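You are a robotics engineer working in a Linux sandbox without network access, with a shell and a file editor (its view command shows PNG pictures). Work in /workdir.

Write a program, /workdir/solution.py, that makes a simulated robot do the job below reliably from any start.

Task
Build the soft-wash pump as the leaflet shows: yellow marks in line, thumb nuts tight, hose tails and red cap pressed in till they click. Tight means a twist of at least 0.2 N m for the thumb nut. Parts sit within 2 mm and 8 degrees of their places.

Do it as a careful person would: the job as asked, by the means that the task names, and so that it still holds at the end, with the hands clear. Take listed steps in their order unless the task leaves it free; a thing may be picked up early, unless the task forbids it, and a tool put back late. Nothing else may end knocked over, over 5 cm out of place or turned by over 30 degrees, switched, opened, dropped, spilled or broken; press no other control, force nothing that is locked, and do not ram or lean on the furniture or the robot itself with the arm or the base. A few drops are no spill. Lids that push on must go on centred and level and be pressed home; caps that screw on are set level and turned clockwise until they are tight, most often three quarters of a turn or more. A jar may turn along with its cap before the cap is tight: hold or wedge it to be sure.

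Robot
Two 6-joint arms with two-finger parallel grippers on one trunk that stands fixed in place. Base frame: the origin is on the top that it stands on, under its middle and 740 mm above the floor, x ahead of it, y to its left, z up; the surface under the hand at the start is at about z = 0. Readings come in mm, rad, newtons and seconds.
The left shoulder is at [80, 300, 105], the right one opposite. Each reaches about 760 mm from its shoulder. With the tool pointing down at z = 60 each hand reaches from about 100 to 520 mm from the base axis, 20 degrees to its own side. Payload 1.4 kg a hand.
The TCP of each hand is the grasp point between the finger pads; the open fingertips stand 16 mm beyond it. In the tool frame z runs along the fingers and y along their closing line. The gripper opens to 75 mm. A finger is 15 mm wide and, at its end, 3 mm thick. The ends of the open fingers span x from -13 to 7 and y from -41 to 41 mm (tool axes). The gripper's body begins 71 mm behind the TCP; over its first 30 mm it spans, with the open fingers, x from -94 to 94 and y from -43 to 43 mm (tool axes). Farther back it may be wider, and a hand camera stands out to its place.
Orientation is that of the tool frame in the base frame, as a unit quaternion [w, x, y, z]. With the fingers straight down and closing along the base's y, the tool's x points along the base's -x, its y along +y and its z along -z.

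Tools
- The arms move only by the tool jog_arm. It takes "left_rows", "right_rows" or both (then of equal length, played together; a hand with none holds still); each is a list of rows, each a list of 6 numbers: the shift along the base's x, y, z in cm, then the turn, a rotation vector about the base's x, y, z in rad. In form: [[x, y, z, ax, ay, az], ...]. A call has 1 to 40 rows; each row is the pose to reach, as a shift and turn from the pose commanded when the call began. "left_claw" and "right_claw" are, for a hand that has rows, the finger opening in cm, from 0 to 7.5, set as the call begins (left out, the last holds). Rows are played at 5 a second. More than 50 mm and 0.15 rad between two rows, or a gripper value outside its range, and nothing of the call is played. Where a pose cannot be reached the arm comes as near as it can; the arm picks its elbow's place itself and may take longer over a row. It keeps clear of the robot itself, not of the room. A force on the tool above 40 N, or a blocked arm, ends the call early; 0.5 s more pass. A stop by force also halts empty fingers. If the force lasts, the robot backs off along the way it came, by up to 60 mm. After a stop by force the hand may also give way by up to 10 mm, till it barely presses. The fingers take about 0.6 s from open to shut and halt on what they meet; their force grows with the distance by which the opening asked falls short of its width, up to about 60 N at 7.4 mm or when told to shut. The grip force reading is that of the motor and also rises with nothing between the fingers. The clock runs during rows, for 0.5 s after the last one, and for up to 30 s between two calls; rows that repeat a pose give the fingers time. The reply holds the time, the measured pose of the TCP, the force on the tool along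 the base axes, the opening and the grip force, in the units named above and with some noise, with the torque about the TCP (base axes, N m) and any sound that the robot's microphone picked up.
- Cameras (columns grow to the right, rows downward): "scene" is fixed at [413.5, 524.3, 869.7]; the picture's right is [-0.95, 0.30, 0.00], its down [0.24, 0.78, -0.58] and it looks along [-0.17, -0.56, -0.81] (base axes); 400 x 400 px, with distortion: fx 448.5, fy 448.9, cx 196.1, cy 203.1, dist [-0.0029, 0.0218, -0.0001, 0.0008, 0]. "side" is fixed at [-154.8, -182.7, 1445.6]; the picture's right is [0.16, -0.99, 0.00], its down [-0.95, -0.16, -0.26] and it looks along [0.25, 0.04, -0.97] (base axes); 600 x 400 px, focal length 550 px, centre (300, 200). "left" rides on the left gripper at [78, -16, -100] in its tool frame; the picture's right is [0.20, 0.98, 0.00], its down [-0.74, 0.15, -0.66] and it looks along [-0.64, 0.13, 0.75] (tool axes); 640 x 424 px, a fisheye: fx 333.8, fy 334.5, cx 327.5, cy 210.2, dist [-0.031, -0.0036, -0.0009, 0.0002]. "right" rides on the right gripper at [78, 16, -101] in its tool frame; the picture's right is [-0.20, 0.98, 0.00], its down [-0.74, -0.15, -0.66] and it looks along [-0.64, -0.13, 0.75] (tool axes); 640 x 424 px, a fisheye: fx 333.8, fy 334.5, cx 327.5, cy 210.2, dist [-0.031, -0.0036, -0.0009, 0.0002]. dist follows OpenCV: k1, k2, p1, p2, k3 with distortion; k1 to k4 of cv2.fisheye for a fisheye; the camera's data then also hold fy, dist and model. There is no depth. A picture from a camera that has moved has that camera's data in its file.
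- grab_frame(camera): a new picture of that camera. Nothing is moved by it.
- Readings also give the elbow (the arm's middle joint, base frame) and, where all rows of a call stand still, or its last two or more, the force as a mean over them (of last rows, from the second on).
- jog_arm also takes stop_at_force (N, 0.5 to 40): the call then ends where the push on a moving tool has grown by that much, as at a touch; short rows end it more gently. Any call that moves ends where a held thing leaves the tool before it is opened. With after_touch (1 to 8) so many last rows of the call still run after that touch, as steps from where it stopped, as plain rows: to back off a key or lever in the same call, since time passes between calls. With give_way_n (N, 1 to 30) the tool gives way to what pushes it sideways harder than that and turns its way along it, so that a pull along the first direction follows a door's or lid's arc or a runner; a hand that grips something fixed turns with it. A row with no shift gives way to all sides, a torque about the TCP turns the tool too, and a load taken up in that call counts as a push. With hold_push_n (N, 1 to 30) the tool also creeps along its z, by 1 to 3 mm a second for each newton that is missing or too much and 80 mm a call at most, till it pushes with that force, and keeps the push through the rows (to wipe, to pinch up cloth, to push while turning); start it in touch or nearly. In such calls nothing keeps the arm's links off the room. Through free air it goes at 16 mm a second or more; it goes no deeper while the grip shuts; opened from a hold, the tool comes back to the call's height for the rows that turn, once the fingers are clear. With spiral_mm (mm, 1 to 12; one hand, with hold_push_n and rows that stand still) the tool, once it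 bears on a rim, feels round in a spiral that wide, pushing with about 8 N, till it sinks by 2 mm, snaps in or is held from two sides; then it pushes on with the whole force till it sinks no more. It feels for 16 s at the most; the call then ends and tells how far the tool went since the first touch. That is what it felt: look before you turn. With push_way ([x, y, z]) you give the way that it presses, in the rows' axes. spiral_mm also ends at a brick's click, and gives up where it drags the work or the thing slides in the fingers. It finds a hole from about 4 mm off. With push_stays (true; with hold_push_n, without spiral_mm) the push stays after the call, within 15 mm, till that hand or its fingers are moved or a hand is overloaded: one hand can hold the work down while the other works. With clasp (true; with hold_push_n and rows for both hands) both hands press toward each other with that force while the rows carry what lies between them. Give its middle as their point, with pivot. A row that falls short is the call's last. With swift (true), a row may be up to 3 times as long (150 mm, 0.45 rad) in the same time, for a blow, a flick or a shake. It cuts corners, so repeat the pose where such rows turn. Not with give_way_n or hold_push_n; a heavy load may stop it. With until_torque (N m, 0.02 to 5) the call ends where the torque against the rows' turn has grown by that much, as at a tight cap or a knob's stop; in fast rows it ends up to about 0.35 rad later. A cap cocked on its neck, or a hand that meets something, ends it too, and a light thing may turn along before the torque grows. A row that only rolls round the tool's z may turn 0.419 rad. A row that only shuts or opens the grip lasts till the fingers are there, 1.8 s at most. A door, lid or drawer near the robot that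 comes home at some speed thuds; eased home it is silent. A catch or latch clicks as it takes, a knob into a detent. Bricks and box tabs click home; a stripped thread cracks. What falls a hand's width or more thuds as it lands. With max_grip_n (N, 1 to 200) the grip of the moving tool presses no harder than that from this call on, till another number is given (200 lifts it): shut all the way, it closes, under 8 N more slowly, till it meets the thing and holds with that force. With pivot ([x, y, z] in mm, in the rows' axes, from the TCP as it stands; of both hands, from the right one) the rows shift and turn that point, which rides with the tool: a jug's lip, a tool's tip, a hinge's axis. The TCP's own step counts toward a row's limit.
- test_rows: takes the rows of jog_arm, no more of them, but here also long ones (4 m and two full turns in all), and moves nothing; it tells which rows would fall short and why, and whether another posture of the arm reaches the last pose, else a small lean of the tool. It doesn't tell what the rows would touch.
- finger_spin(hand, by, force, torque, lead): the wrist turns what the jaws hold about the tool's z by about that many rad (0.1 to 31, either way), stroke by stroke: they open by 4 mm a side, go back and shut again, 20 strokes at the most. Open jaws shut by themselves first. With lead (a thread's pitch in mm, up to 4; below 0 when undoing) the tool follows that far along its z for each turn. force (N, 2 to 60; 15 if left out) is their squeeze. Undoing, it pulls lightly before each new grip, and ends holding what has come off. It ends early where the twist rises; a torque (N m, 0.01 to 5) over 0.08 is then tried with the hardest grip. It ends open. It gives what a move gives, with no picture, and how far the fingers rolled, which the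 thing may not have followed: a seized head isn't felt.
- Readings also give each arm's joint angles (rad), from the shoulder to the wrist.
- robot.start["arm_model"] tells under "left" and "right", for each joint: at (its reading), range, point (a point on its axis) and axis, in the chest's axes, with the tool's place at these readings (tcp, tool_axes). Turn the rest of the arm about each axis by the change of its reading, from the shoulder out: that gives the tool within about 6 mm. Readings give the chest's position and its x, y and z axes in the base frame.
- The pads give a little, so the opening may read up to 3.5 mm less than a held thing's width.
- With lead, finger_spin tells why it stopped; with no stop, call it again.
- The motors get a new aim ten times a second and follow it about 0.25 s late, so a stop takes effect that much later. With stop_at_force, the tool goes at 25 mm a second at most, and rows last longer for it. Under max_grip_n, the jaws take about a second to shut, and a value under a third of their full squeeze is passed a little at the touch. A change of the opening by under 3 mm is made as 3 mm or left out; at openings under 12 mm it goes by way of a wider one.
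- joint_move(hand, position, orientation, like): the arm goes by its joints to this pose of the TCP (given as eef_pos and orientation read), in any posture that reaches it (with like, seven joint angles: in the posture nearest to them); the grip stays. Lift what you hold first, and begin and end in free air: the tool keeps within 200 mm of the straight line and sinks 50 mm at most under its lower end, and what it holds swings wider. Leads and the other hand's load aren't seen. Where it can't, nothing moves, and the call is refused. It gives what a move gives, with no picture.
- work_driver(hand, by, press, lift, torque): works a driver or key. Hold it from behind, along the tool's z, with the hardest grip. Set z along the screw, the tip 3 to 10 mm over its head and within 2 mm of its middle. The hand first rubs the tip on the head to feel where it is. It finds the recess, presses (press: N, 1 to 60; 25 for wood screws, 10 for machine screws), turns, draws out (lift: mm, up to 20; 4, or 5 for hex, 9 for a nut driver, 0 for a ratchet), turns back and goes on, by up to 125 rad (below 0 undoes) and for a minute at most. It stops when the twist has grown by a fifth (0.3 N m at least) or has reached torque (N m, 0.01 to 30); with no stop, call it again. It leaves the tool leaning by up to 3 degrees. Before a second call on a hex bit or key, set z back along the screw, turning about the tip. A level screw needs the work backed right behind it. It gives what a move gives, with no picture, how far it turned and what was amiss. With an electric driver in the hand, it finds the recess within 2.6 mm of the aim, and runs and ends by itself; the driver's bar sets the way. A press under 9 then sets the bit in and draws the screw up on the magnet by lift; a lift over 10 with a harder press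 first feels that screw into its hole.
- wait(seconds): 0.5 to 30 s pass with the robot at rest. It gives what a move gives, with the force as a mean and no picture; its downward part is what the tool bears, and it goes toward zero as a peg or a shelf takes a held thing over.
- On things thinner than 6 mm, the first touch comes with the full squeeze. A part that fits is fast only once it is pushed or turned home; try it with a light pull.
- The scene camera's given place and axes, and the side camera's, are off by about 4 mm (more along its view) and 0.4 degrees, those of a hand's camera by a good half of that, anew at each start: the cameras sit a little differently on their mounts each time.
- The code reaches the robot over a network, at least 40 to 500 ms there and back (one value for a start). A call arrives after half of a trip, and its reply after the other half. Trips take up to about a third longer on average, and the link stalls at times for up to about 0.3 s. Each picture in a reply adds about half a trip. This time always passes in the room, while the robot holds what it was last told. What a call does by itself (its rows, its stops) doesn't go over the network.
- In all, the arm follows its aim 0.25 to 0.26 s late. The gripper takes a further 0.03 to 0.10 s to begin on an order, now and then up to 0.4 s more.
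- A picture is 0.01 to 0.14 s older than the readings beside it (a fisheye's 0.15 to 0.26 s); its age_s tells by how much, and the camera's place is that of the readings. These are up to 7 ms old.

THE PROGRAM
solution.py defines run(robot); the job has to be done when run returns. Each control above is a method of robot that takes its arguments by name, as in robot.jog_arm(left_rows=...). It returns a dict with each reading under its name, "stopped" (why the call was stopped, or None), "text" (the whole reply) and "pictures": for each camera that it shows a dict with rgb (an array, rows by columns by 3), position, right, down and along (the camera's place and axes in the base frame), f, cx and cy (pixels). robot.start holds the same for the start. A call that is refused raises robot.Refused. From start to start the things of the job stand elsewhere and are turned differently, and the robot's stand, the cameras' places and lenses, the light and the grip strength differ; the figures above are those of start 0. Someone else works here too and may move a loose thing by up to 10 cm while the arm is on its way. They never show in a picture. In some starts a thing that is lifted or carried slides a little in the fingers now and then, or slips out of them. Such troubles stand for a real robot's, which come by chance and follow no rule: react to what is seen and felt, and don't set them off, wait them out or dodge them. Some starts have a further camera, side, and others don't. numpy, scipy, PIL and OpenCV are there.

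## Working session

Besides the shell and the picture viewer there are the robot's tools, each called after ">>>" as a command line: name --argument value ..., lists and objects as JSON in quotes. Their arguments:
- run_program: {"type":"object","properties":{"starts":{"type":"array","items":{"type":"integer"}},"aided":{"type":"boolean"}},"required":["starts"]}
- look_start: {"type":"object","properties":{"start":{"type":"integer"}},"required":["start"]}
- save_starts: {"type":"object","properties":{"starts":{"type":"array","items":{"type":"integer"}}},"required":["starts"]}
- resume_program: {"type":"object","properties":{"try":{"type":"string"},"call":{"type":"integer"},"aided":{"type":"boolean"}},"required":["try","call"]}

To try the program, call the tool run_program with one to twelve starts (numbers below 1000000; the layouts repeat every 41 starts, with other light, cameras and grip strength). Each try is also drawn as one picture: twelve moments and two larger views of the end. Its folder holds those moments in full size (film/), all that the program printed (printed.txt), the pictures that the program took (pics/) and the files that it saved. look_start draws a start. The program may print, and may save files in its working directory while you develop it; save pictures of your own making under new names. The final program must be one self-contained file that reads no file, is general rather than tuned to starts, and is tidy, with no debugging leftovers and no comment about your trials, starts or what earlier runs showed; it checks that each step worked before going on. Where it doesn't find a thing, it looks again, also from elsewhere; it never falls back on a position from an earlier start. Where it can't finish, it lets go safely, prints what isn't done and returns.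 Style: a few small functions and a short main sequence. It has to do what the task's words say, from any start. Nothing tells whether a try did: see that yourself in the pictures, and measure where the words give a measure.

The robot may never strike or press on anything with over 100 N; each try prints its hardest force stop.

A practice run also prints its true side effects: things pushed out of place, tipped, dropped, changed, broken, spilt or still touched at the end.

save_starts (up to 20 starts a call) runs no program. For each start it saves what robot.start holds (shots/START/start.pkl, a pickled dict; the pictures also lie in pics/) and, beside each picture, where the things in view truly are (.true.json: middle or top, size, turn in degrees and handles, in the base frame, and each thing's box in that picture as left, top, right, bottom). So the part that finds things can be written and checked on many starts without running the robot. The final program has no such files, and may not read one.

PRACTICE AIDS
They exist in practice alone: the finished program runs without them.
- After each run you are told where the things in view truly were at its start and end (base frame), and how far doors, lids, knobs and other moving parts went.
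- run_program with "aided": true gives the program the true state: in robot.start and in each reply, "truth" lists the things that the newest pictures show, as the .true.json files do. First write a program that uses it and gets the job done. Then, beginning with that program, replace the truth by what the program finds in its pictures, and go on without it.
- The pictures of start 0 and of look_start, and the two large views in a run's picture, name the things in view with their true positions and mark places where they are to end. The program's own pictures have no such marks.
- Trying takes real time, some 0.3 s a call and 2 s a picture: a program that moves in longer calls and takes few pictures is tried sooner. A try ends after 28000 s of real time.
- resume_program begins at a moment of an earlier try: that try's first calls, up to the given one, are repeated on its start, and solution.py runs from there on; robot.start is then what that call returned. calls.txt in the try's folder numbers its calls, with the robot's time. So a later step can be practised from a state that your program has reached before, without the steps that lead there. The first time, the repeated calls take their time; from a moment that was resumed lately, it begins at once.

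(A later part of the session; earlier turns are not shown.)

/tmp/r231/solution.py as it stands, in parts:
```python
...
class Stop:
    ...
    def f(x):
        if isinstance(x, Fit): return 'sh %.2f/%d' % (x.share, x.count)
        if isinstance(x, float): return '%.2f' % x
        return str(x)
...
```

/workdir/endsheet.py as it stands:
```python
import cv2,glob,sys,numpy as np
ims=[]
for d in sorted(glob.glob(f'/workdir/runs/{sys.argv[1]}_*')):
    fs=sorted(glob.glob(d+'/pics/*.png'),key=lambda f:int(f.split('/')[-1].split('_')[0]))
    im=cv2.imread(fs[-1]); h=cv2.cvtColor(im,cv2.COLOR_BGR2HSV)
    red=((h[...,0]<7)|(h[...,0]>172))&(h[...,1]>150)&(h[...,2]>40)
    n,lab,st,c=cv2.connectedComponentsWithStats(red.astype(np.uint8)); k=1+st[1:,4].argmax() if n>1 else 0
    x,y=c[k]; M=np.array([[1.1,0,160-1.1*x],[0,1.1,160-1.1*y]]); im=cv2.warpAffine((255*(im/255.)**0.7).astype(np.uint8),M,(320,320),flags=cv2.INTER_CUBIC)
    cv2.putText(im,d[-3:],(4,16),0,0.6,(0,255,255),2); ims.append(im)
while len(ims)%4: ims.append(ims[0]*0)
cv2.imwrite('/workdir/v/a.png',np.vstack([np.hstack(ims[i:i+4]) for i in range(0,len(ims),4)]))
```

View /workdir/v/a.png

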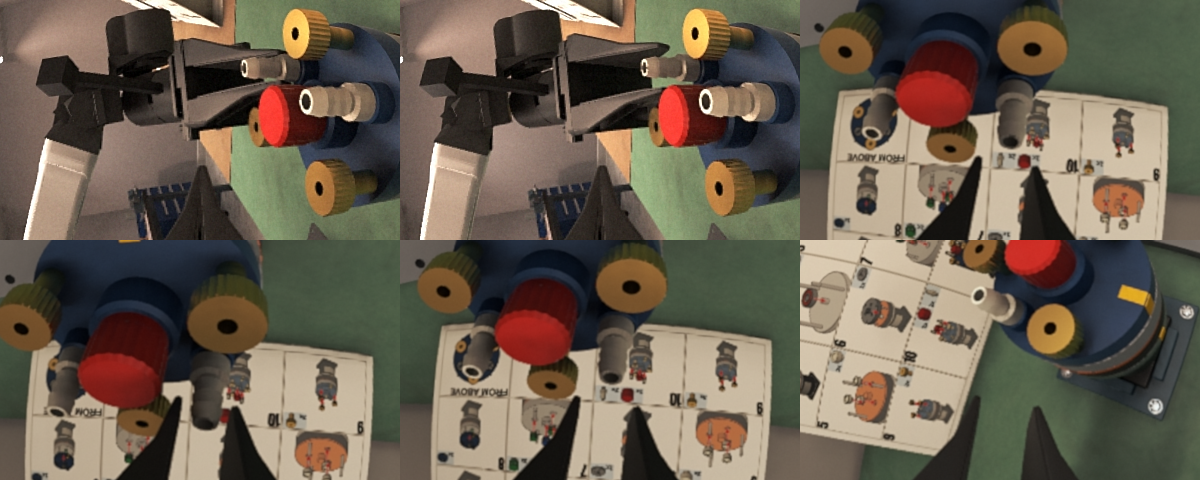

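>>> run_program --starts '[375,376,377,378,381,405,451,401,391,406,380,379]'

```text
start 375: the program ran to its end; ended at 3015 s after 1148 calls; force stops 0; side effects: none; picture: runs/058_start375/film.png
truly, at the start (base frame, mm): cam bearing middle [241.0, -65.0, 6.0], turned -178.0 degrees; drive housing middle [216.0, 208.0, 10.0], turned 64.0 degrees; diaphragm plate middle [315.0, 478.0, 8.0], turned -119.0 degrees; diaphragm piston middle [186.0, 81.0, 8.0], turned 135.0 degrees; inlet valve middle [347.0, 231.0, 8.0], turned -5.0 degrees; diaphragm piston middle [293.0, -3.0, 8.0], turned 51.0 degrees; inlet valve middle [490.0, -31.0, 8.0], turned 160.0 degrees; diaphragm piston middle [251.0, -278.0, 8.0], turned 54.0 degrees; inlet valve middle [466.0, 86.0, 8.0], turned 8.0 degrees; valve plate middle [431.0, 247.0, 15.0], turned -96.0 degrees; outlet valve middle [257.0, 98.0, 8.0], turned 25.0 degrees; pump cover middle [505.0, 392.0, 22.0], turned -114.0 degrees; thumb nut middle [163.0, -209.0, 13.0], turned 166.0 degrees; thumb nut middle [456.0, -142.0, 13.0], turned -116.0 degrees; thumb nut middle [576.0, -204.0, 13.0], turned -177.0 degrees; hose tail middle [165.0, -69.0, 8.0], turned 118.0 degrees
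truly, at the end (base frame, mm): cam bearing middle [355.0, 85.0, 108.0], turned -166.0 degrees; drive housing middle [355.0, 86.0, 112.0], turned 29.0 degrees; diaphragm plate middle [355.0, 85.0, 130.0], turned 149.0 degrees; diaphragm piston middle [368.0, 107.0, 127.0], turned 114.0 degrees; inlet valve middle [367.0, 64.0, 148.0], turned -37.0 degrees; diaphragm piston middle [367.0, 64.0, 127.0], turned 33.0 degrees; inlet valve middle [368.0, 108.0, 148.0], turned -179.0 degrees; inlet valve middle [330.0, 87.0, 148.0], turned 55.0 degrees; valve plate middle [355.0, 86.0, 141.0], turned -91.0 degrees; outlet valve middle [355.0, 86.0, 158.0], turned 53.0 degrees; pump cover middle [355.0, 86.0, 168.0], turned -91.0 degrees; thumb nut middle [398.0, 84.0, 180.0], turned 170.0 degrees; thumb nut middle [334.0, 123.0, 180.0], turned 161.0 degrees; thumb nut middle [333.0, 48.0, 180.0], turned 124.0 degrees; hose tail middle [373.0, 53.0, 186.0], turned -111.0 degrees; hose tail middle [374.0, 117.0, 186.0], turned 76.0 degrees
Trying again: the piston is not where it was
The pump is built.

start 376: the program ran to its end; ended at 2750 s after 1119 calls; force stops 0; side effects: none; picture: runs/058_start376/film.png
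truly, at the start (base frame, mm): cam bearing middle [179.0, 158.0, 6.0], turned -94.0 degrees; drive housing middle [271.0, 217.0, 10.0], turned -85.0 degrees; diaphragm plate middle [205.0, 391.0, 8.0], turned -50.0 degrees; diaphragm piston middle [186.0, -186.0, 8.0], turned 56.0 degrees; inlet valve middle [141.0, 109.0, 8.0], turned 170.0 degrees; diaphragm piston middle [232.0, 109.0, 8.0], turned 12.0 degrees; inlet valve middle [219.0, -246.0, 8.0], turned -153.0 degrees; diaphragm piston middle [361.0, -281.0, 8.0], turned 177.0 degrees; inlet valve middle [264.0, 41.0, 8.0], turned -115.0 degrees; valve plate middle [407.0, 217.0, 15.0], turned -93.0 degrees; outlet valve middle [250.0, -16.0, 8.0], turned -112.0 degrees; pump cover middle [408.0, 409.0, 22.0], turned 10.0 degrees; thumb nut middle [528.0, -137.0, 13.0], turned -11.0 degrees; thumb nut middle [532.0, -187.0, 13.0], turned -100.0 degrees; thumb nut middle [223.0, -88.0, 13.0], turned 12.0 degrees; hose tail middle [124.0, -86.0, 8.0], turned 1.0 degrees
truly, at the end (base frame, mm): cam bearing middle [355.0, 85.0, 108.0], turned -113.0 degrees; drive housing middle [355.0, 86.0, 112.0], turned -91.0 degrees; diaphragm plate middle [355.0, 86.0, 130.0], turned -91.0 degrees; diaphragm piston middle [368.0, 108.0, 127.0], turned 93.0 degrees; inlet valve middle [330.0, 87.0, 148.0], turned -170.0 degrees; diaphragm piston middle [367.0, 64.0, 127.0], turned 10.0 degrees; inlet valve middle [367.0, 64.0, 148.0], turned -105.0 degrees; diaphragm piston middle [330.0, 87.0, 127.0], turned -158.0 degrees; inlet valve middle [368.0, 108.0, 148.0], turned -116.0 degrees; valve plate middle [355.0, 86.0, 141.0], turned -91.0 degrees; outlet valve middle [355.0, 86.0, 158.0], turned -94.0 degrees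; pump cover middle [355.0, 86.0, 168.0], turned -91.0 degrees; thumb nut middle [398.0, 84.0, 180.0], turned -134.0 degrees; thumb nut middle [334.0, 123.0, 180.0], turned 172.0 degrees; thumb nut middle [333.0, 48.0, 180.0], turned 105.0 degrees; hose tail middle [373.0, 53.0, 186.0], turned -107.0 degrees
The pump is built.

start 377: the program ran to its end; ended at 2830 s after 1165 calls; force stops 0; side effects: none; picture: runs/058_start377/film.png
truly, at the start (base frame, mm): cam bearing middle [260.0, 139.0, 6.0], turned 173.0 degrees; drive housing middle [135.0, 112.0, 10.0], turned 171.0 degrees; diaphragm plate middle [272.0, 331.0, 8.0], turned 18.0 degrees; diaphragm piston middle [188.0, -24.0, 8.0], turned 101.0 degrees; inlet valve middle [459.0, -376.0, 8.0], turned 157.0 degrees; diaphragm piston middle [488.0, -58.0, 8.0], turned -86.0 degrees; inlet valve middle [341.0, 144.0, 8.0], turned 63.0 degrees; diaphragm piston middle [493.0, -97.0, 8.0], turned -53.0 degrees; inlet valve middle [477.0, -290.0, 8.0], turned 168.0 degrees; valve plate middle [439.0, 152.0, 15.0], turned -101.0 degrees; outlet valve middle [219.0, -102.0, 8.0], turned 65.0 degrees; pump cover middle [472.0, 368.0, 22.0], turned -104.0 degrees; thumb nut middle [460.0, -151.0, 13.0], turned -17.0 degrees; thumb nut middle [289.0, -371.0, 13.0], turned -163.0 degrees; thumb nut middle [525.0, -353.0, 13.0], turned 57.0 degrees; hose tail middle [188.0, -296.0, 8.0], turned -133.0 degrees
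truly, at the end (base frame, mm): cam bearing middle [355.0, -15.0, 108.0], turned 171.0 degrees; drive housing middle [355.0, -14.0, 112.0], turned 149.0 degrees; diaphragm plate middle [356.0, -14.0, 130.0], turned 29.0 degrees; diaphragm piston middle [368.0, 8.0, 127.0], turned 79.0 degrees; diaphragm piston middle [368.0, -36.0, 127.0], turned -68.0 degrees; inlet valve middle [330.0, -13.0, 148.0], turned 59.0 degrees; diaphragm piston middle [331.0, -13.0, 127.0], turned -45.0 degrees; valve plate middle [355.0, -14.0, 141.0], turned -91.0 degrees; outlet valve middle [354.0, -14.0, 158.0], turned 52.0 degrees; pump cover middle [355.0, -14.0, 168.0], turned -91.0 degrees; thumb nut middle [398.0, -16.0, 180.0], turned -12.0 degrees; thumb nut middle [334.0, 23.0, 180.0], turned 171.0 degrees; thumb nut middle [333.0, -52.0, 180.0], turned 154.0 degrees; hose tail middle [372.0, -47.0, 186.0], turned -89.0 degrees; hose tail middle [374.0, 17.0, 186.0], turned 143.0 degrees; pressure cap middle [355.0, -15.0, 195.0], turned 61.0 degrees
Trying again: the diaphragm is not where it was
The pump is built.

start 378: the program ran to its end; ended at 2637 s after 1109 calls; force stops 0; side effects: none; picture: runs/058_start378/film.png
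truly, at the start (base frame, mm): cam bearing middle [188.0, 198.0, 6.0], turned -88.0 degrees; drive housing middle [248.0, 329.0, 10.0], turned 158.0 degrees; diaphragm plate middle [258.0, 479.0, 8.0], turned 102.0 degrees; diaphragm piston middle [228.0, 73.0, 8.0], turned -76.0 degrees; inlet valve middle [279.0, 85.0, 8.0], turned 40.0 degrees; diaphragm piston middle [463.0, 98.0, 8.0], turned 142.0 degrees; inlet valve middle [210.0, -136.0, 8.0], turned -152.0 degrees; diaphragm piston middle [343.0, -182.0, 8.0], turned 148.0 degrees; inlet valve middle [194.0, 19.0, 8.0], turned 160.0 degrees; valve plate middle [429.0, 349.0, 15.0], turned -140.0 degrees; outlet valve middle [256.0, -26.0, 8.0], turned 86.0 degrees; pump cover middle [446.0, 518.0, 22.0], turned -54.0 degrees; thumb nut middle [472.0, 162.0, 13.0], turned 46.0 degrees; thumb nut middle [246.0, -92.0, 13.0], turned -179.0 degrees; thumb nut middle [100.0, 74.0, 13.0], turned 161.0 degrees; hose tail middle [539.0, -110.0, 8.0], turned 146.0 degrees
truly, at the end (base frame, mm): cam bearing middle [355.0, 185.0, 108.0], turned -110.0 degrees; drive housing middle [354.0, 185.0, 112.0], turned -91.0 degrees; diaphragm plate middle [354.0, 186.0, 130.0], turned 29.0 degrees; diaphragm piston middle [367.0, 208.0, 127.0], turned -19.0 degrees; inlet valve middle [329.0, 187.0, 148.0], turned 58.0 degrees; diaphragm piston middle [329.0, 187.0, 127.0], turned 123.0 degrees; inlet valve middle [367.0, 207.0, 148.0], turned -54.0 degrees; inlet valve middle [366.0, 164.0, 148.0], turned -166.0 degrees; valve plate middle [354.0, 186.0, 141.0], turned 149.0 degrees; outlet valve middle [354.0, 186.0, 158.0], turned 124.0 degrees; pump cover middle [355.0, 186.0, 168.0], turned -91.0 degrees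; thumb nut middle [398.0, 184.0, 180.0], turned 110.0 degrees; thumb nut middle [333.0, 148.0, 180.0], turned 177.0 degrees; thumb nut middle [334.0, 223.0, 180.0], turned 175.0 degrees; hose tail middle [372.0, 153.0, 186.0], turned -73.0 degrees; hose tail middle [374.0, 217.0, 186.0], turned 116.0 degrees
The pump is built.

start 381: the program ran to its end; ended at 4155 s after 1799 calls; force stops 0; side effects: none; picture: runs/058_start381/film.png
truly, at the start (base frame, mm): cam bearing middle [435.0, -180.0, 6.0], turned 10.0 degrees; drive housing middle [227.0, 269.0, 10.0], turned -14.0 degrees; diaphragm plate middle [265.0, 496.0, 8.0], turned 119.0 degrees; diaphragm piston middle [173.0, -33.0, 8.0], turned -58.0 degrees; inlet valve middle [462.0, 176.0, 8.0], turned 174.0 degrees; diaphragm piston middle [506.0, -130.0, 8.0], turned -139.0 degrees; inlet valve middle [487.0, -81.0, 8.0], turned 58.0 degrees; diaphragm piston middle [180.0, -150.0, 8.0], turned 15.0 degrees; inlet valve middle [229.0, -89.0, 8.0], turned -45.0 degrees; valve plate middle [412.0, 346.0, 15.0], turned -85.0 degrees; outlet valve middle [247.0, 179.0, 8.0], turned 91.0 degrees; pump cover middle [493.0, 500.0, 22.0], turned -66.0 degrees; thumb nut middle [539.0, -84.0, 13.0], turned 160.0 degrees; thumb nut middle [464.0, 243.0, 13.0], turned 8.0 degrees; thumb nut middle [217.0, 130.0, 13.0], turned 34.0 degrees; hose tail middle [365.0, 42.0, 25.0], turned -81.0 degrees
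truly, at the end (base frame, mm): cam bearing middle [355.0, 185.0, 108.0], turned 49.0 degrees; drive housing middle [354.0, 186.0, 112.0], turned -91.0 degrees; diaphragm plate middle [355.0, 185.0, 130.0], turned 29.0 degrees; inlet valve middle [366.0, 164.0, 148.0], turned -136.0 degrees; inlet valve middle [329.0, 187.0, 148.0], turned 11.0 degrees; valve plate middle [354.0, 185.0, 141.0], turned -91.0 degrees; outlet valve middle [354.0, 186.0, 158.0], turned 149.0 degrees; pump cover middle [355.0, 185.0, 168.0], turned -91.0 degrees; thumb nut middle [334.0, 223.0, 180.0], turned 57.0 degrees; thumb nut middle [333.0, 148.0, 180.0], turned 154.0 degrees; thumb nut middle [398.0, 184.0, 180.0], turned 89.0 degrees; hose tail middle [365.0, 42.0, 25.0], turned -81.0 degrees; hose tail middle [373.0, 153.0, 186.0], turned -98.0 degrees; pressure cap middle [356.0, 185.0, 195.0], turned 36.0 degrees; pump motor middle [355.0, 185.0, 90.0], turned -91.0 degrees
Trying again: the nut is not where it was
Trying again: the tail lies otherwise than was thought
Trying again: the tail lies otherwise than was thought
Trying again: the tail lies otherwise than was thought
Trying again: the tail lies otherwise than was thought
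Trying again: the tail lies otherwise than was thought
Trying again: the tail lies otherwise than was thought
Trying again: the tail lies otherwise than was thought
Trying again: the tail lies otherwise than was thought
Trying again: the tail lies otherwise than was thought
Trying again: the tail lies otherwise than was thought
Trying again: the tail lies otherwise than was thought
Trying again: the tail lies otherwise than was thought
Stopped, as a step failed too often. Not done: tail

start 405: the program ran to its end; ended at 3058 s after 1297 calls; force stops 0; side effects: none; picture: runs/058_start405/film.png
truly, at the start (base frame, mm): cam bearing middle [87.0, -20.0, 6.0], turned 16.0 degrees; drive housing middle [187.0, 580.0, 10.0], turned -103.0 degrees; diaphragm plate middle [130.0, 159.0, 8.0], turned 173.0 degrees; diaphragm piston middle [400.0, 125.0, 8.0], turned 131.0 degrees; inlet valve middle [213.0, 46.0, 8.0], turned -59.0 degrees; diaphragm piston middle [136.0, 45.0, 8.0], turned 6.0 degrees; inlet valve middle [198.0, -73.0, 8.0], turned 134.0 degrees; diaphragm piston middle [301.0, 104.0, 8.0], turned -81.0 degrees; inlet valve middle [471.0, -55.0, 8.0], turned 18.0 degrees; valve plate middle [325.0, 343.0, 15.0], turned -94.0 degrees; outlet valve middle [413.0, -81.0, 8.0], turned 1.0 degrees; pump cover middle [412.0, 533.0, 22.0], turned 7.0 degrees; thumb nut middle [222.0, -165.0, 13.0], turned 21.0 degrees; thumb nut middle [287.0, -213.0, 13.0], turned 24.0 degrees; thumb nut middle [38.0, 100.0, 13.0], turned -110.0 degrees; hose tail middle [423.0, 196.0, 8.0], turned 138.0 degrees
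truly, at the end (base frame, mm): cam bearing middle [305.0, 185.0, 108.0], turned 87.0 degrees; drive housing middle [304.0, 185.0, 112.0], turned 149.0 degrees; diaphragm plate middle [305.0, 185.0, 130.0], turned 149.0 degrees; diaphragm piston middle [317.0, 164.0, 127.0], turned -148.0 degrees; inlet valve middle [316.0, 164.0, 148.0], turned -27.0 degrees; diaphragm piston middle [317.0, 207.0, 127.0], turned 48.0 degrees; inlet valve middle [317.0, 208.0, 148.0], turned -136.0 degrees; diaphragm piston middle [280.0, 186.0, 127.0], turned -4.0 degrees; inlet valve middle [279.0, 187.0, 148.0], turned 29.0 degrees; valve plate middle [304.0, 186.0, 141.0], turned -91.0 degrees; outlet valve middle [304.0, 186.0, 158.0], turned 23.0 degrees; pump cover middle [305.0, 185.0, 168.0], turned -91.0 degrees; thumb nut middle [348.0, 184.0, 180.0], turned -132.0 degrees; thumb nut middle [283.0, 148.0, 180.0], turned -60.0 degrees; thumb nut middle [284.0, 223.0, 180.0], turned 146.0 degrees; hose tail middle [324.0, 217.0, 186.0], turned 120.0 degrees
Trying again: the piston lies otherwise than was thought
Trying again: the piston lies otherwise than was thought
Trying again: the piston lies otherwise than was thought
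Trying again: the piston was missed
Trying again: the piston lies otherwise than was thought
Trying again: the nut is not where it was
The pump is built.

start 451: the program ran to its end; ended at 2861 s after 1202 calls; force stops 0; side effects: none; picture: runs/058_start451/film.png
truly, at the start (base frame, mm): cam bearing middle [169.0, -188.0, 6.0], turned 81.0 degrees; drive housing middle [132.0, -71.0, 10.0], turned -18.0 degrees; diaphragm plate middle [184.0, 131.0, 8.0], turned -32.0 degrees; diaphragm piston middle [439.0, -160.0, 8.0], turned -177.0 degrees; inlet valve middle [90.0, -172.0, 8.0], turned -23.0 degrees; diaphragm piston middle [249.0, -56.0, 8.0], turned -21.0 degrees; inlet valve middle [205.0, -330.0, 8.0], turned 149.0 degrees; diaphragm piston middle [297.0, -492.0, 8.0], turned 52.0 degrees; inlet valve middle [218.0, -169.0, 8.0], turned 17.0 degrees; valve plate middle [419.0, 39.0, 15.0], turned -80.0 degrees; outlet valve middle [290.0, 22.0, 8.0], turned 2.0 degrees; pump cover middle [357.0, 222.0, 22.0], turned 23.0 degrees; thumb nut middle [385.0, -214.0, 13.0], turned -133.0 degrees; thumb nut middle [114.0, -223.0, 13.0], turned 93.0 degrees; thumb nut middle [303.0, -468.0, 13.0], turned -104.0 degrees; hose tail middle [530.0, -379.0, 8.0], turned 0.0 degrees
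truly, at the end (base frame, mm): cam bearing middle [355.0, -115.0, 108.0], turned 100.0 degrees; drive housing middle [354.0, -115.0, 112.0], turned -91.0 degrees; diaphragm plate middle [354.0, -115.0, 130.0], turned -91.0 degrees; diaphragm piston middle [329.0, -114.0, 127.0], turned 72.0 degrees; inlet valve middle [366.0, -137.0, 148.0], turned 57.0 degrees; diaphragm piston middle [367.0, -93.0, 127.0], turned -42.0 degrees; inlet valve middle [367.0, -94.0, 148.0], turned -121.0 degrees; inlet valve middle [329.0, -114.0, 148.0], turned 102.0 degrees; valve plate middle [354.0, -115.0, 141.0], turned -91.0 degrees; pump cover middle [354.0, -115.0, 168.0], turned -91.0 degrees; thumb nut middle [398.0, -116.0, 180.0], turned 143.0 degrees; thumb nut middle [333.0, -152.0, 180.0], turned 80.0 degrees; thumb nut middle [334.0, -77.0, 180.0], turned -56.0 degrees; hose tail middle [373.0, -83.0, 186.0], turned 59.0 degrees; hose tail middle [372.0, -147.0, 186.0], turned -100.0 degrees; pressure cap middle [354.0, -115.0, 195.0], turned 73.0 degrees
Trying again: the inlet was missed
Trying again: the inlet is not where it was
Trying again: the nut is not where it was
The pump is built.

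start 401: the program ran to its end; ended at 3419 s after 1293 calls; force stops 0; side effects: none; picture: runs/058_start401/film.png
truly, at the start (base frame, mm): cam bearing middle [245.0, -372.0, 6.0], turned 37.0 degrees; drive housing middle [153.0, -88.0, 10.0], turned 95.0 degrees; diaphragm plate middle [194.0, 327.0, 8.0], turned 177.0 degrees; diaphragm piston middle [142.0, -217.0, 8.0], turned 59.0 degrees; inlet valve middle [77.0, 49.0, 8.0], turned 159.0 degrees; diaphragm piston middle [382.0, 162.0, 8.0], turned 10.0 degrees; inlet valve middle [231.0, -315.0, 8.0], turned 33.0 degrees; diaphragm piston middle [489.0, -278.0, 8.0], turned 139.0 degrees; inlet valve middle [53.0, -75.0, 8.0], turned 23.0 degrees; valve plate middle [291.0, 190.0, 15.0], turned -172.0 degrees; outlet valve middle [433.0, 143.0, 8.0], turned -15.0 degrees; pump cover middle [398.0, 393.0, 22.0], turned -10.0 degrees; thumb nut middle [360.0, -53.0, 13.0], turned 75.0 degrees; thumb nut middle [2.0, -127.0, 13.0], turned -89.0 degrees; thumb nut middle [420.0, -92.0, 13.0], turned 81.0 degrees; hose tail middle [276.0, -299.0, 8.0], turned -70.0 degrees
truly, at the end (base frame, mm): drive housing middle [305.0, 36.0, 112.0], turned 30.0 degrees; diaphragm plate middle [305.0, 36.0, 130.0], turned 150.0 degrees; diaphragm piston middle [280.0, 37.0, 127.0], turned -54.0 degrees; inlet valve middle [317.0, 15.0, 148.0], turned -116.0 degrees; diaphragm piston middle [318.0, 58.0, 127.0], turned 37.0 degrees; diaphragm piston middle [317.0, 15.0, 127.0], turned 171.0 degrees; inlet valve middle [280.0, 37.0, 148.0], turned -109.0 degrees; valve plate middle [305.0, 36.0, 141.0], turned 150.0 degrees; outlet valve middle [305.0, 36.0, 158.0], turned -38.0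 degrees; pump cover middle [305.0, 36.0, 168.0], turned -90.0 degrees; thumb nut middle [284.0, 72.0, 180.0], turned 62.0 degrees; thumb nut middle [284.0, -2.0, 180.0], turned 170.0 degrees; thumb nut middle [348.0, 35.0, 180.0], turned -112.0 degrees; hose tail middle [324.0, 4.0, 186.0], turned -122.0 degrees; hose tail middle [324.0, 68.0, 186.0], turned 91.0 degrees; pressure cap middle [305.0, 36.0, 194.0], turned 145.0 degrees
Trying again: the plate is not where it was
Trying again: the inlet was missed
Trying again: the nut is not where it was
The pump is built.

start 391: the program ran to its end; ended at 3562 s after 1435 calls; force stops 0; side effects: none; picture: runs/058_start391/film.png
truly, at the start (base frame, mm): cam bearing middle [110.0, 59.0, 6.0], turned -108.0 degrees; drive housing middle [239.0, 263.0, 10.0], turned -143.0 degrees; diaphragm plate middle [186.0, 474.0, 8.0], turned -4.0 degrees; diaphragm piston middle [443.0, -3.0, 8.0], turned -46.0 degrees; inlet valve middle [51.0, -58.0, 8.0], turned 84.0 degrees; diaphragm piston middle [253.0, 46.0, 8.0], turned -1.0 degrees; inlet valve middle [475.0, -117.0, 8.0], turned -62.0 degrees; diaphragm piston middle [186.0, 5.0, 8.0], turned 117.0 degrees; inlet valve middle [443.0, 77.0, 8.0], turned -34.0 degrees; valve plate middle [442.0, 244.0, 15.0], turned -97.0 degrees; outlet valve middle [457.0, 142.0, 8.0], turned -93.0 degrees; pump cover middle [422.0, 410.0, 22.0], turned 29.0 degrees; thumb nut middle [174.0, -245.0, 13.0], turned -179.0 degrees; thumb nut middle [190.0, -85.0, 13.0], turned 14.0 degrees; thumb nut middle [235.0, 95.0, 13.0], turned 68.0 degrees; hose tail middle [248.0, -177.0, 8.0], turned 34.0 degrees
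truly, at the end (base frame, mm): cam bearing middle [355.0, 85.0, 108.0], turned -140.0 degrees; drive housing middle [355.0, 86.0, 112.0], turned 149.0 degrees; diaphragm plate middle [355.0, 86.0, 130.0], turned -91.0 degrees; diaphragm piston middle [330.0, 87.0, 127.0], turned -86.0 degrees; inlet valve middle [367.0, 64.0, 148.0], turned 104.0 degrees; diaphragm piston middle [367.0, 64.0, 127.0], turned 18.0 degrees; inlet valve middle [330.0, 87.0, 148.0], turned -23.0 degrees; diaphragm piston middle [368.0, 108.0, 127.0], turned 93.0 degrees; inlet valve middle [368.0, 108.0, 148.0], turned 31.0 degrees; valve plate middle [355.0, 86.0, 141.0], turned -91.0 degrees; outlet valve middle [355.0, 86.0, 158.0], turned -87.0 degrees; pump cover middle [355.0, 86.0, 168.0], turned -91.0 degrees; thumb nut middle [398.0, 84.0, 180.0], turned 162.0 degrees; thumb nut middle [333.0, 48.0, 180.0], turned 113.0 degrees; thumb nut middle [334.0, 123.0, 180.0], turned 81.0 degrees; hose tail middle [373.0, 53.0, 186.0], turned -115.0 degrees
Trying again: the inlet did not go in
Trying again: the inlet was missed
Trying again: the inlet did not go in
Trying again: the inlet is not where it was
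Trying again: the inlet lies otherwise than was thought
Trying again: the inlet lies otherwise than was thought
Trying again: the inlet lies otherwise than was thought
Trying again: the inlet lies otherwise than was thought
The pump is built.

start 406: the program ran to its end; ended at 3068 s after 1317 calls; force stops 0; side effects: none; picture: runs/058_start406/film.png
truly, at the start (base frame, mm): cam bearing middle [154.0, 200.0, 6.0], turned 129.0 degrees; drive housing middle [283.0, 358.0, 10.0], turned -114.0 degrees; diaphragm plate middle [363.0, 511.0, 8.0], turned 113.0 degrees; diaphragm piston middle [459.0, 179.0, 8.0], turned -41.0 degrees; inlet valve middle [300.0, -178.0, 8.0], turned 43.0 degrees; diaphragm piston middle [151.0, 345.0, 8.0], turned -64.0 degrees; inlet valve middle [241.0, 255.0, 8.0], turned -28.0 degrees; diaphragm piston middle [214.0, 8.0, 8.0], turned 13.0 degrees; inlet valve middle [208.0, 54.0, 8.0], turned -22.0 degrees; valve plate middle [443.0, 346.0, 15.0], turned -4.0 degrees; outlet valve middle [245.0, 90.0, 8.0], turned -45.0 degrees; pump cover middle [608.0, 485.0, 22.0], turned 175.0 degrees; thumb nut middle [387.0, -183.0, 13.0], turned -16.0 degrees; thumb nut middle [141.0, -41.0, 13.0], turned -168.0 degrees; thumb nut middle [491.0, -55.0, 13.0], turned -131.0 degrees; hose tail middle [477.0, 225.0, 8.0], turned -27.0 degrees
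truly, at the end (base frame, mm): cam bearing middle [355.0, 185.0, 108.0], turned 70.0 degrees; drive housing middle [355.0, 186.0, 112.0], turned 149.0 degrees; diaphragm plate middle [355.0, 186.0, 130.0], turned 29.0 degrees; diaphragm piston middle [368.0, 208.0, 127.0], turned 20.0 degrees; inlet valve middle [366.0, 164.0, 148.0], turned 73.0 degrees; diaphragm piston middle [330.0, 187.0, 127.0], turned 47.0 degrees; inlet valve middle [367.0, 207.0, 148.0], turned -7.0 degrees; diaphragm piston middle [367.0, 164.0, 127.0], turned 53.0 degrees; inlet valve middle [329.0, 187.0, 148.0], turned 13.0 degrees; valve plate middle [354.0, 186.0, 141.0], turned 29.0 degrees; outlet valve middle [354.0, 186.0, 158.0], turned -17.0 degrees; pump cover middle [355.0, 186.0, 168.0], turned -91.0 degrees; thumb nut middle [398.0, 184.0, 180.0], turned 45.0 degrees; thumb nut middle [333.0, 148.0, 180.0], turned 59.0 degrees; thumb nut middle [334.0, 223.0, 180.0], turned 162.0 degrees; hose tail middle [374.0, 217.0, 186.0], turned 80.0 degrees
Trying again: the piston did not go in
Trying again: the inlet is not where it was
Trying again: the nut is not where it was
Trying again: the right arm found no free way
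Trying again: the right arm found no free way
The pump is built.

start 380: the program ran to its end; ended at 3321 s after 1187 calls; force stops 0; side effects: none; picture: runs/058_start380/film.png
truly, at the start (base frame, mm): cam bearing middle [307.0, 202.0, 6.0], turned 9.0 degrees; drive housing middle [214.0, 172.0, 10.0], turned -81.0 degrees; diaphragm plate middle [190.0, 324.0, 8.0], turned -89.0 degrees; diaphragm piston middle [200.0, 71.0, 8.0], turned 7.0 degrees; inlet valve middle [243.0, -268.0, 8.0], turned -131.0 degrees; diaphragm piston middle [516.0, -182.0, 8.0], turned 67.0 degrees; inlet valve middle [480.0, -74.0, 8.0], turned -42.0 degrees; diaphragm piston middle [189.0, -175.0, 8.0], turned -54.0 degrees; inlet valve middle [235.0, -37.0, 8.0], turned 174.0 degrees; valve plate middle [426.0, 247.0, 15.0], turned -69.0 degrees; outlet valve middle [245.0, 14.0, 8.0], turned 115.0 degrees; pump cover middle [482.0, 447.0, 22.0], turned 11.0 degrees; thumb nut middle [71.0, -72.0, 13.0], turned -155.0 degrees; thumb nut middle [467.0, -328.0, 13.0], turned -178.0 degrees; thumb nut middle [291.0, -25.0, 13.0], turned -132.0 degrees; hose tail middle [192.0, 20.0, 8.0], turned 91.0 degrees
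truly, at the end (base frame, mm): cam bearing middle [355.0, 85.0, 108.0], turned -14.0 degrees; drive housing middle [355.0, 86.0, 112.0], turned -91.0 degrees; diaphragm plate middle [355.0, 86.0, 130.0], turned -91.0 degrees; diaphragm piston middle [367.0, 108.0, 127.0], turned -17.0 degrees; diaphragm piston middle [330.0, 87.0, 127.0], turned -15.0 degrees; inlet valve middle [367.0, 108.0, 148.0], turned 162.0 degrees; valve plate middle [355.0, 86.0, 141.0], turned -91.0 degrees; outlet valve middle [354.0, 86.0, 158.0], turned 141.0 degrees; pump cover middle [355.0, 84.0, 168.0], turned -91.0 degrees; thumb nut middle [398.0, 84.0, 180.0], turned 87.0 degrees; thumb nut middle [334.0, 123.0, 180.0], turned -97.0 degrees; thumb nut middle [333.0, 48.0, 180.0], turned -154.0 degrees; hose tail middle [373.0, 52.0, 186.0], turned -122.0 degrees; hose tail middle [374.0, 116.0, 186.0], turned 65.0 degrees; pressure cap middle [355.0, 84.0, 194.0], turned -49.0 degrees
Trying again: the nut is not where it was
Trying again: the tail is not where it was
The pump is built.

start 379: the program ran to its end; ended at 2672 s after 1078 calls; force stops 0; side effects: none; picture: runs/058_start379/film.png
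truly, at the start (base frame, mm): cam bearing middle [225.0, -125.0, 6.0], turned -163.0 degrees; drive housing middle [174.0, 168.0, 10.0], turned -130.0 degrees; diaphragm plate middle [215.0, 382.0, 8.0], turned 29.0 degrees; diaphragm piston middle [486.0, -44.0, 8.0], turned 53.0 degrees; inlet valve middle [251.0, 59.0, 8.0], turned -85.0 degrees; diaphragm piston middle [489.0, 263.0, 8.0], turned 101.0 degrees; inlet valve middle [219.0, -34.0, 8.0], turned 96.0 degrees; diaphragm piston middle [313.0, 92.0, 8.0], turned -67.0 degrees; inlet valve middle [487.0, -145.0, 8.0], turned 21.0 degrees; valve plate middle [363.0, 357.0, 15.0], turned 175.0 degrees; outlet valve middle [208.0, 20.0, 8.0], turned 26.0 degrees; pump cover middle [494.0, 589.0, 22.0], turned 84.0 degrees; thumb nut middle [489.0, 6.0, 13.0], turned 26.0 degrees; thumb nut middle [454.0, 162.0, 13.0], turned 101.0 degrees; thumb nut middle [492.0, 108.0, 13.0], turned 114.0 degrees; hose tail middle [495.0, -95.0, 8.0], turned 17.0 degrees
truly, at the end (base frame, mm): drive housing middle [354.0, 186.0, 112.0], turned 149.0 degrees; diaphragm plate middle [354.0, 186.0, 130.0], turned 29.0 degrees; diaphragm piston middle [366.0, 164.0, 127.0], turned 52.0 degrees; inlet valve middle [366.0, 164.0, 148.0], turned -67.0 degrees; diaphragm piston middle [329.0, 187.0, 127.0], turned 100.0 degrees; inlet valve middle [329.0, 187.0, 148.0], turned 37.0 degrees; valve plate middle [355.0, 186.0, 141.0], turned 149.0 degrees; outlet valve middle [354.0, 186.0, 158.0], turned 67.0 degrees; pump cover middle [355.0, 186.0, 168.0], turned -91.0 degrees; thumb nut middle [398.0, 184.0, 180.0], turned 43.0 degrees; thumb nut middle [334.0, 223.0, 180.0], turned 98.0 degrees; thumb nut middle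 [333.0, 148.0, 180.0], turned 154.0 degrees; hose tail middle [374.0, 217.0, 186.0], turned 119.0 degrees; hose tail middle [372.0, 153.0, 186.0], turned -105.0 degrees; pressure cap middle [355.0, 186.0, 194.0], turned 66.0 degrees; pump motor middle [355.0, 185.0, 90.0], turned -91.0 degrees
The pump is built.
```

```bash
cd /workdir; python3 -c "
import cv2,glob,numpy as np
fs=sorted(glob.glob('runs/058_start381/pics/*.png'),key=lambda f:int(f.split('/')[-1].split('_')[0]))[-6:]
print(fs)
ims=[cv2.imread(f)[0:280,110:530] for f in fs]
cv2.imwrite('v/a.png',np.vstack([np.hstack(ims[:3]),np.hstack(ims[3:])]))"; cat src/j_identify.py | sed -n '95,227p'
```

```text
['runs/058_start381/pics/1855_left.png', 'runs/058_start381/pics/1858_left.png', 'runs/058_start381/pics/1861_left.png', 'runs/058_start381/pics/1864_left.png', 'runs/058_start381/pics/1871_left.png', 'runs/058_start381/pics/1874_left.png']
    for shot in shots:
        start = search_edges(shot, bodies, frame, 5, others, 1)[0]
        fits.append(fit_edges([shot], bodies, start, RESTING, (4, 3, 2, 2), others, frame))
    weights = np.array([(fit.share ** 2 * fit.count + 1e-6) / np.linalg.norm(frame[:3, 3] - shot.frame[:3, 3]) ** 2
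                        for shot, fit in zip(shots, fits)])
    step = np.average([between(frame, fit.frame) for fit in fits], 0, weights)
    return fits, twisted(frame, step * (1, 1, 0, 0, 0, 1))


def best_shots(shots, place, count=3):
    """The nearest shots that have the place in plain view."""
    def plain(shot):
        pixels = shot.project(place + np.r_[np.eye(3), -np.eye(3)] * 6)
        return shot.shows(pixels).all() and (shot.hues[tuple(pixels.round().astype(int).T[::-1])] != UNKNOWN).sum() > 3

    good = filter(plain, shots)
    return sorted(good, key=lambda shot: np.linalg.norm(shot.frame[:3, 3] - place))[:count]


def rest_poses(scene, kind, place):
    """For each way in which the part can rest at the place, its poses. In the rack it may stand in a hole."""
    shape = SHAPES[kind]
    for level in sorted({scene.level(place + polar(12, angle)) for angle in range(6)}):
        for tilt in KINDS[kind].rests:
            yaws = np.arange(16) * np.pi / 8 if 0 < tilt < FLIPPED else [0]
            yield [shape.resting(tilt, yaw, np.r_[place[:2], level]) for yaw in yaws]
        if level == RACK_TOP and len(shape.solids) > 1:
            yield [shape.resting(0, 0, np.r_[place[:2], level - min(shape.solids[0, 3], 11)])]


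def judged(shots, kind, frame, others):
    """The part fitted near the frame, with how well it explains the edges and hues of the shots."""
    fits, frame = fit_resting(shots, kind, frame, others)
    thing = Thing(kind, frame)
    thing.edges = np.mean([fit.share for fit in fits])
    thing.fill = np.mean([fill(shot, kind, fit.frame) for shot, fit in zip(shots, fits)])
    thing.merit = thing.edges - max(0, abs(thing.fill - KINDS[kind].share) - 0.15)
    return thing


def small_part(scene, shots, kinds, hue, place, others, expected=None):
    """Of the small parts of these kinds and this hue, in all their resting poses, the likeliest at the place."""
    guesses, count = [], 12 if expected is None else 30
    for kind in (kind for kind in kinds if kind not in PLATES and HUES[hue] in hues_of(kind)):
        for rank, frames in enumerate(rest_poses(scene, kind, place)):
            slid = sorted((slide_over(shots, kind, frame, 15) for frame in frames), key=lambda pair: -pair[1])
            bonus = 0.08 * (rank == 0) - 0.15 * (hue != KINDS[kind].hue)
            guesses += [(kind, frame, area, bonus) for frame, area in slid[:count // 3]]
    guesses = [(judged(shots, kind, frame, others), area, bonus)
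               for kind, frame, area, bonus in sorted(guesses, key=lambda guess: -guess[2])[:count]]
    if expected is not None:
        thing = judged(shots, expected.kind, expected.frame, others)
        area = slide_over(shots, thing.kind, thing.frame, 3)[1]
        guesses.append((thing, area, 0.02 + 0.08 * (abs(lean(thing.frame) - KINDS[thing.kind].rests[0]) < 0.1)))
    most = max(100, *(area for _, area, _ in guesses))
    note(None, 'guesses', *['%s %.0f e%.2f f%.2f a%.0f =%.2f;' % (g.kind, 57.3 * lean(g.frame), g.edges, g.fill, a, g.merit + b + 0.8 * a / most) for g, a, b in sorted(guesses, key=lambda g: -g[0].merit - g[2] - 0.8 * g[1] / most)[:3]])
    return max(guesses, key=lambda guess: guess[0].merit + 0.8 * guess[1] / most + guess[2])[0]


def right_way_up(shots, thing, others):
    """The standing piston on its stem or on its head, as the shades of its faces tell; its outline hardly does."""
    foot = thing.middle - UP * thing.shape.height / 2
    ways = [judged(shots, thing.kind, thing.shape.resting(tilt, 0, foot), others) for tilt in (0, FLIPPED)]
    upright, flipped = (np.mean([np.log(mottle(shot, way)) for shot in shots]) for way in ways)
    note(None, 'FLIP', np.exp(flipped - upright))
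    return ways[bool(flipped < upright - 0.1)]


def turn_plate(shots, kind, frame, others):
    """The plate near the frame, turned so that its holes and bosses lie on those of the shots."""
    yaws = np.arange(0, 2 * np.pi if kind == "cover" else THIRD, np.pi / 45)
    scores = np.zeros(len(yaws))
    for shot, fit in zip(shots, fit_resting(shots, kind, frame, others)[0]):
        for k, yaw in enumerate(yaws):
            _, pixels, normals = shot.outline([(SHAPES[kind], fit.frame @ standing((0, 0, 0), yaw))], others)
            if len(pixels):
                offsets, strengths = shot.nearest_edges(pixels, normals, 2)
                scores[k] += np.mean(strengths / (strengths + 4) * np.exp(-offsets ** 2 / 2))
    return judged(shots, kind, frame @ standing((0, 0, 0), yaws[scores.argmax()]), others)


def plate_place(shots, kind, middle, reach):
    """Where the top view looks most like this plate, and how much."""
    view, hues = TopView(shots, middle, reach, SHAPES[kind].solids[0, 3]), hues_of(kind)
    inside = view.share(HUES["mat"], 15) if kind == "housing" else view.share(hues, 34)
    return view.peak(view.share(hues, 50, 37) * inside.clip(None, 0.7) / 0.7)


def hue_peaks(shots, kinds, middle, reach):
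    """The places in the top view where a hue of the small parts of these kinds gathers, with that hue."""
    view = TopView(shots, middle, reach)
    for hue in (hue for hue in HUES if any(HUES[hue] in hues_of(kind) for kind in kinds if kind not in PLATES)):
        scores = view.share(HUES[hue], 16 if hue == "red" else 7)
        for _ in range(16):
            place, score = view.peak(scores)
            if score < (0.22 if hue == "red" else 0.35):
                break
            scores[view.near(place, 14)] = 0
            if TopView(shots, place, 6).votes[HUES[hue]].mean() > 0.15 or hue == "red":
                yield hue, place


def read_unexplained(scene, shots, skip=None):
    """Gives the shots the hues of all that is not known."""
    for shot in shots:
        read_hues(scene, shot.placed())
    for thing in scene.loose:
        if thing is not skip:
            explain(shots, thing)


def take_stock(scene, shots, middle=(300, 0), reach=690):
    """Adds the missing parts that the shots show within reach of the middle."""
    def accept(thing):
        filled = thing.fill / KINDS[thing.kind].share
        plain = thing.edges > 0.42 and filled > 0.5 and thing.edges + filled > 1.12
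        behind_arm = thing.middle[0] < 30 and abs(thing.middle[1]) > 190
        if plain and not behind_arm and not scene.crowds(thing):
            note(None, 'FOUND', thing.kind, thing.middle, 57.3 * lean(thing.frame), thing.edges, thing.fill)
            scene.loose.append(thing)
            explain(shots, thing)

    read_unexplained(scene, shots)
    kinds = missing(scene)
    for kind in (kind for kind in kinds if kind in PLATES):
        place, score = plate_place(shots, kind, middle, reach)
        near = best_shots(shots, place)
        if score > 0.55 and near:
            frame = slide_over(near, kind, standing(place * (1, 1, 0)), 15)[0]
            accept(turn_plate(near, kind, frame, scene.bodies()))
    for hue, place in hue_peaks(shots, kinds, middle, reach):
        if best_shots(shots, place):
            accept(small_part(scene, best_shots(shots, place), kinds, hue, place, scene.bodies()))
```

View /workdir/v/a.png

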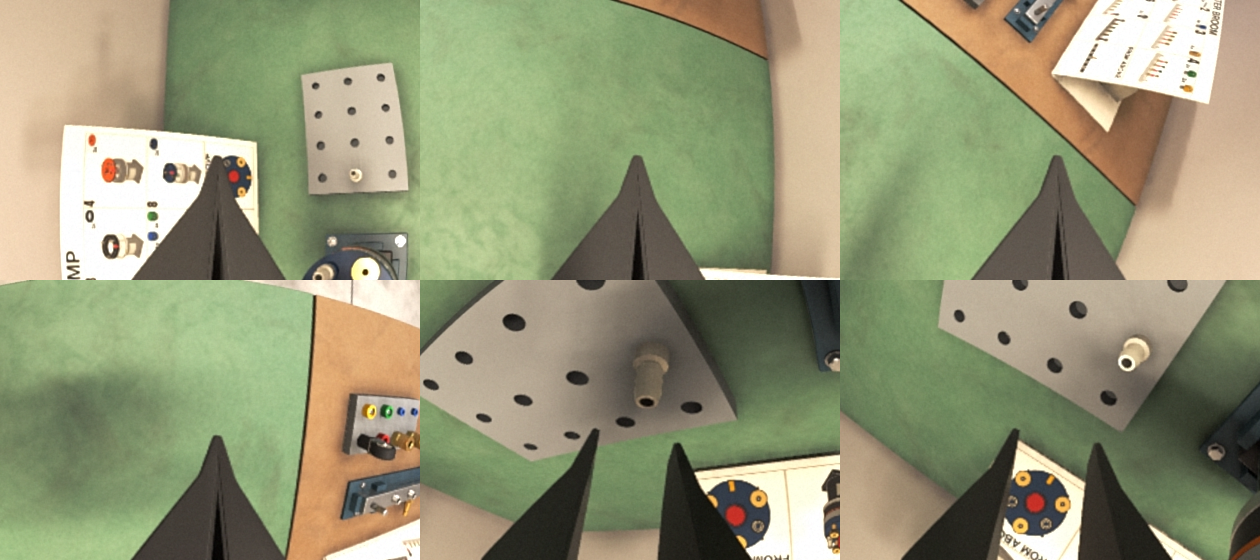

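```bash
cd /workdir; md5sum solution.py /tmp/final_056.py; wc -l solution.py src/*; cat runs/058_start381/printed.txt | tail -40
```

```text
123f25de21eaae622a1b29f054ebd3db  solution.py
123f25de21eaae622a1b29f054ebd3db  /tmp/final_056.py
  2284 solution.py
    91 src/a_base.py
   148 src/b_shapes.py
   153 src/c_vision.py
    70 src/d_chain.py
   242 src/e_arm.py
   125 src/f_scene.py
   101 src/g_moves.py
    87 src/h_calibration.py
   131 src/i_colour.py
   227 src/j_identify.py
    34 src/k_seats.py
    81 src/k_survey.py
   184 src/l_grasps.py
   177 src/m_handling.py
   257 src/n_seating.py
    75 src/o_nuts.py
    62 src/p_pressing.py
    70 src/z_main.py
  4599 total
Trying again: the nut is not where it was
Trying again: the tail lies otherwise than was thought
Trying again: the tail lies otherwise than was thought
Trying again: the tail lies otherwise than was thought
Trying again: the tail lies otherwise than was thought
Trying again: the tail lies otherwise than was thought
Trying again: the tail lies otherwise than was thought
Trying again: the tail lies otherwise than was thought
Trying again: the tail lies otherwise than was thought
Trying again: the tail lies otherwise than was thought
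Trying again: the tail lies otherwise than was thought
Trying again: the tail lies otherwise than was thought
Trying again: the tail lies otherwise than was thought
Stopped, as a step failed too often. Not done: tail
```

```bash
cd /workdir; python3 endsheet.py 058; ls runs | tail -15
```

```text
057_start372
057_start373
057_start374
058_start375
058_start376
058_start377
058_start378
058_start379
058_start380
058_start381
058_start391
058_start401
058_start405
058_start406
058_start451
```

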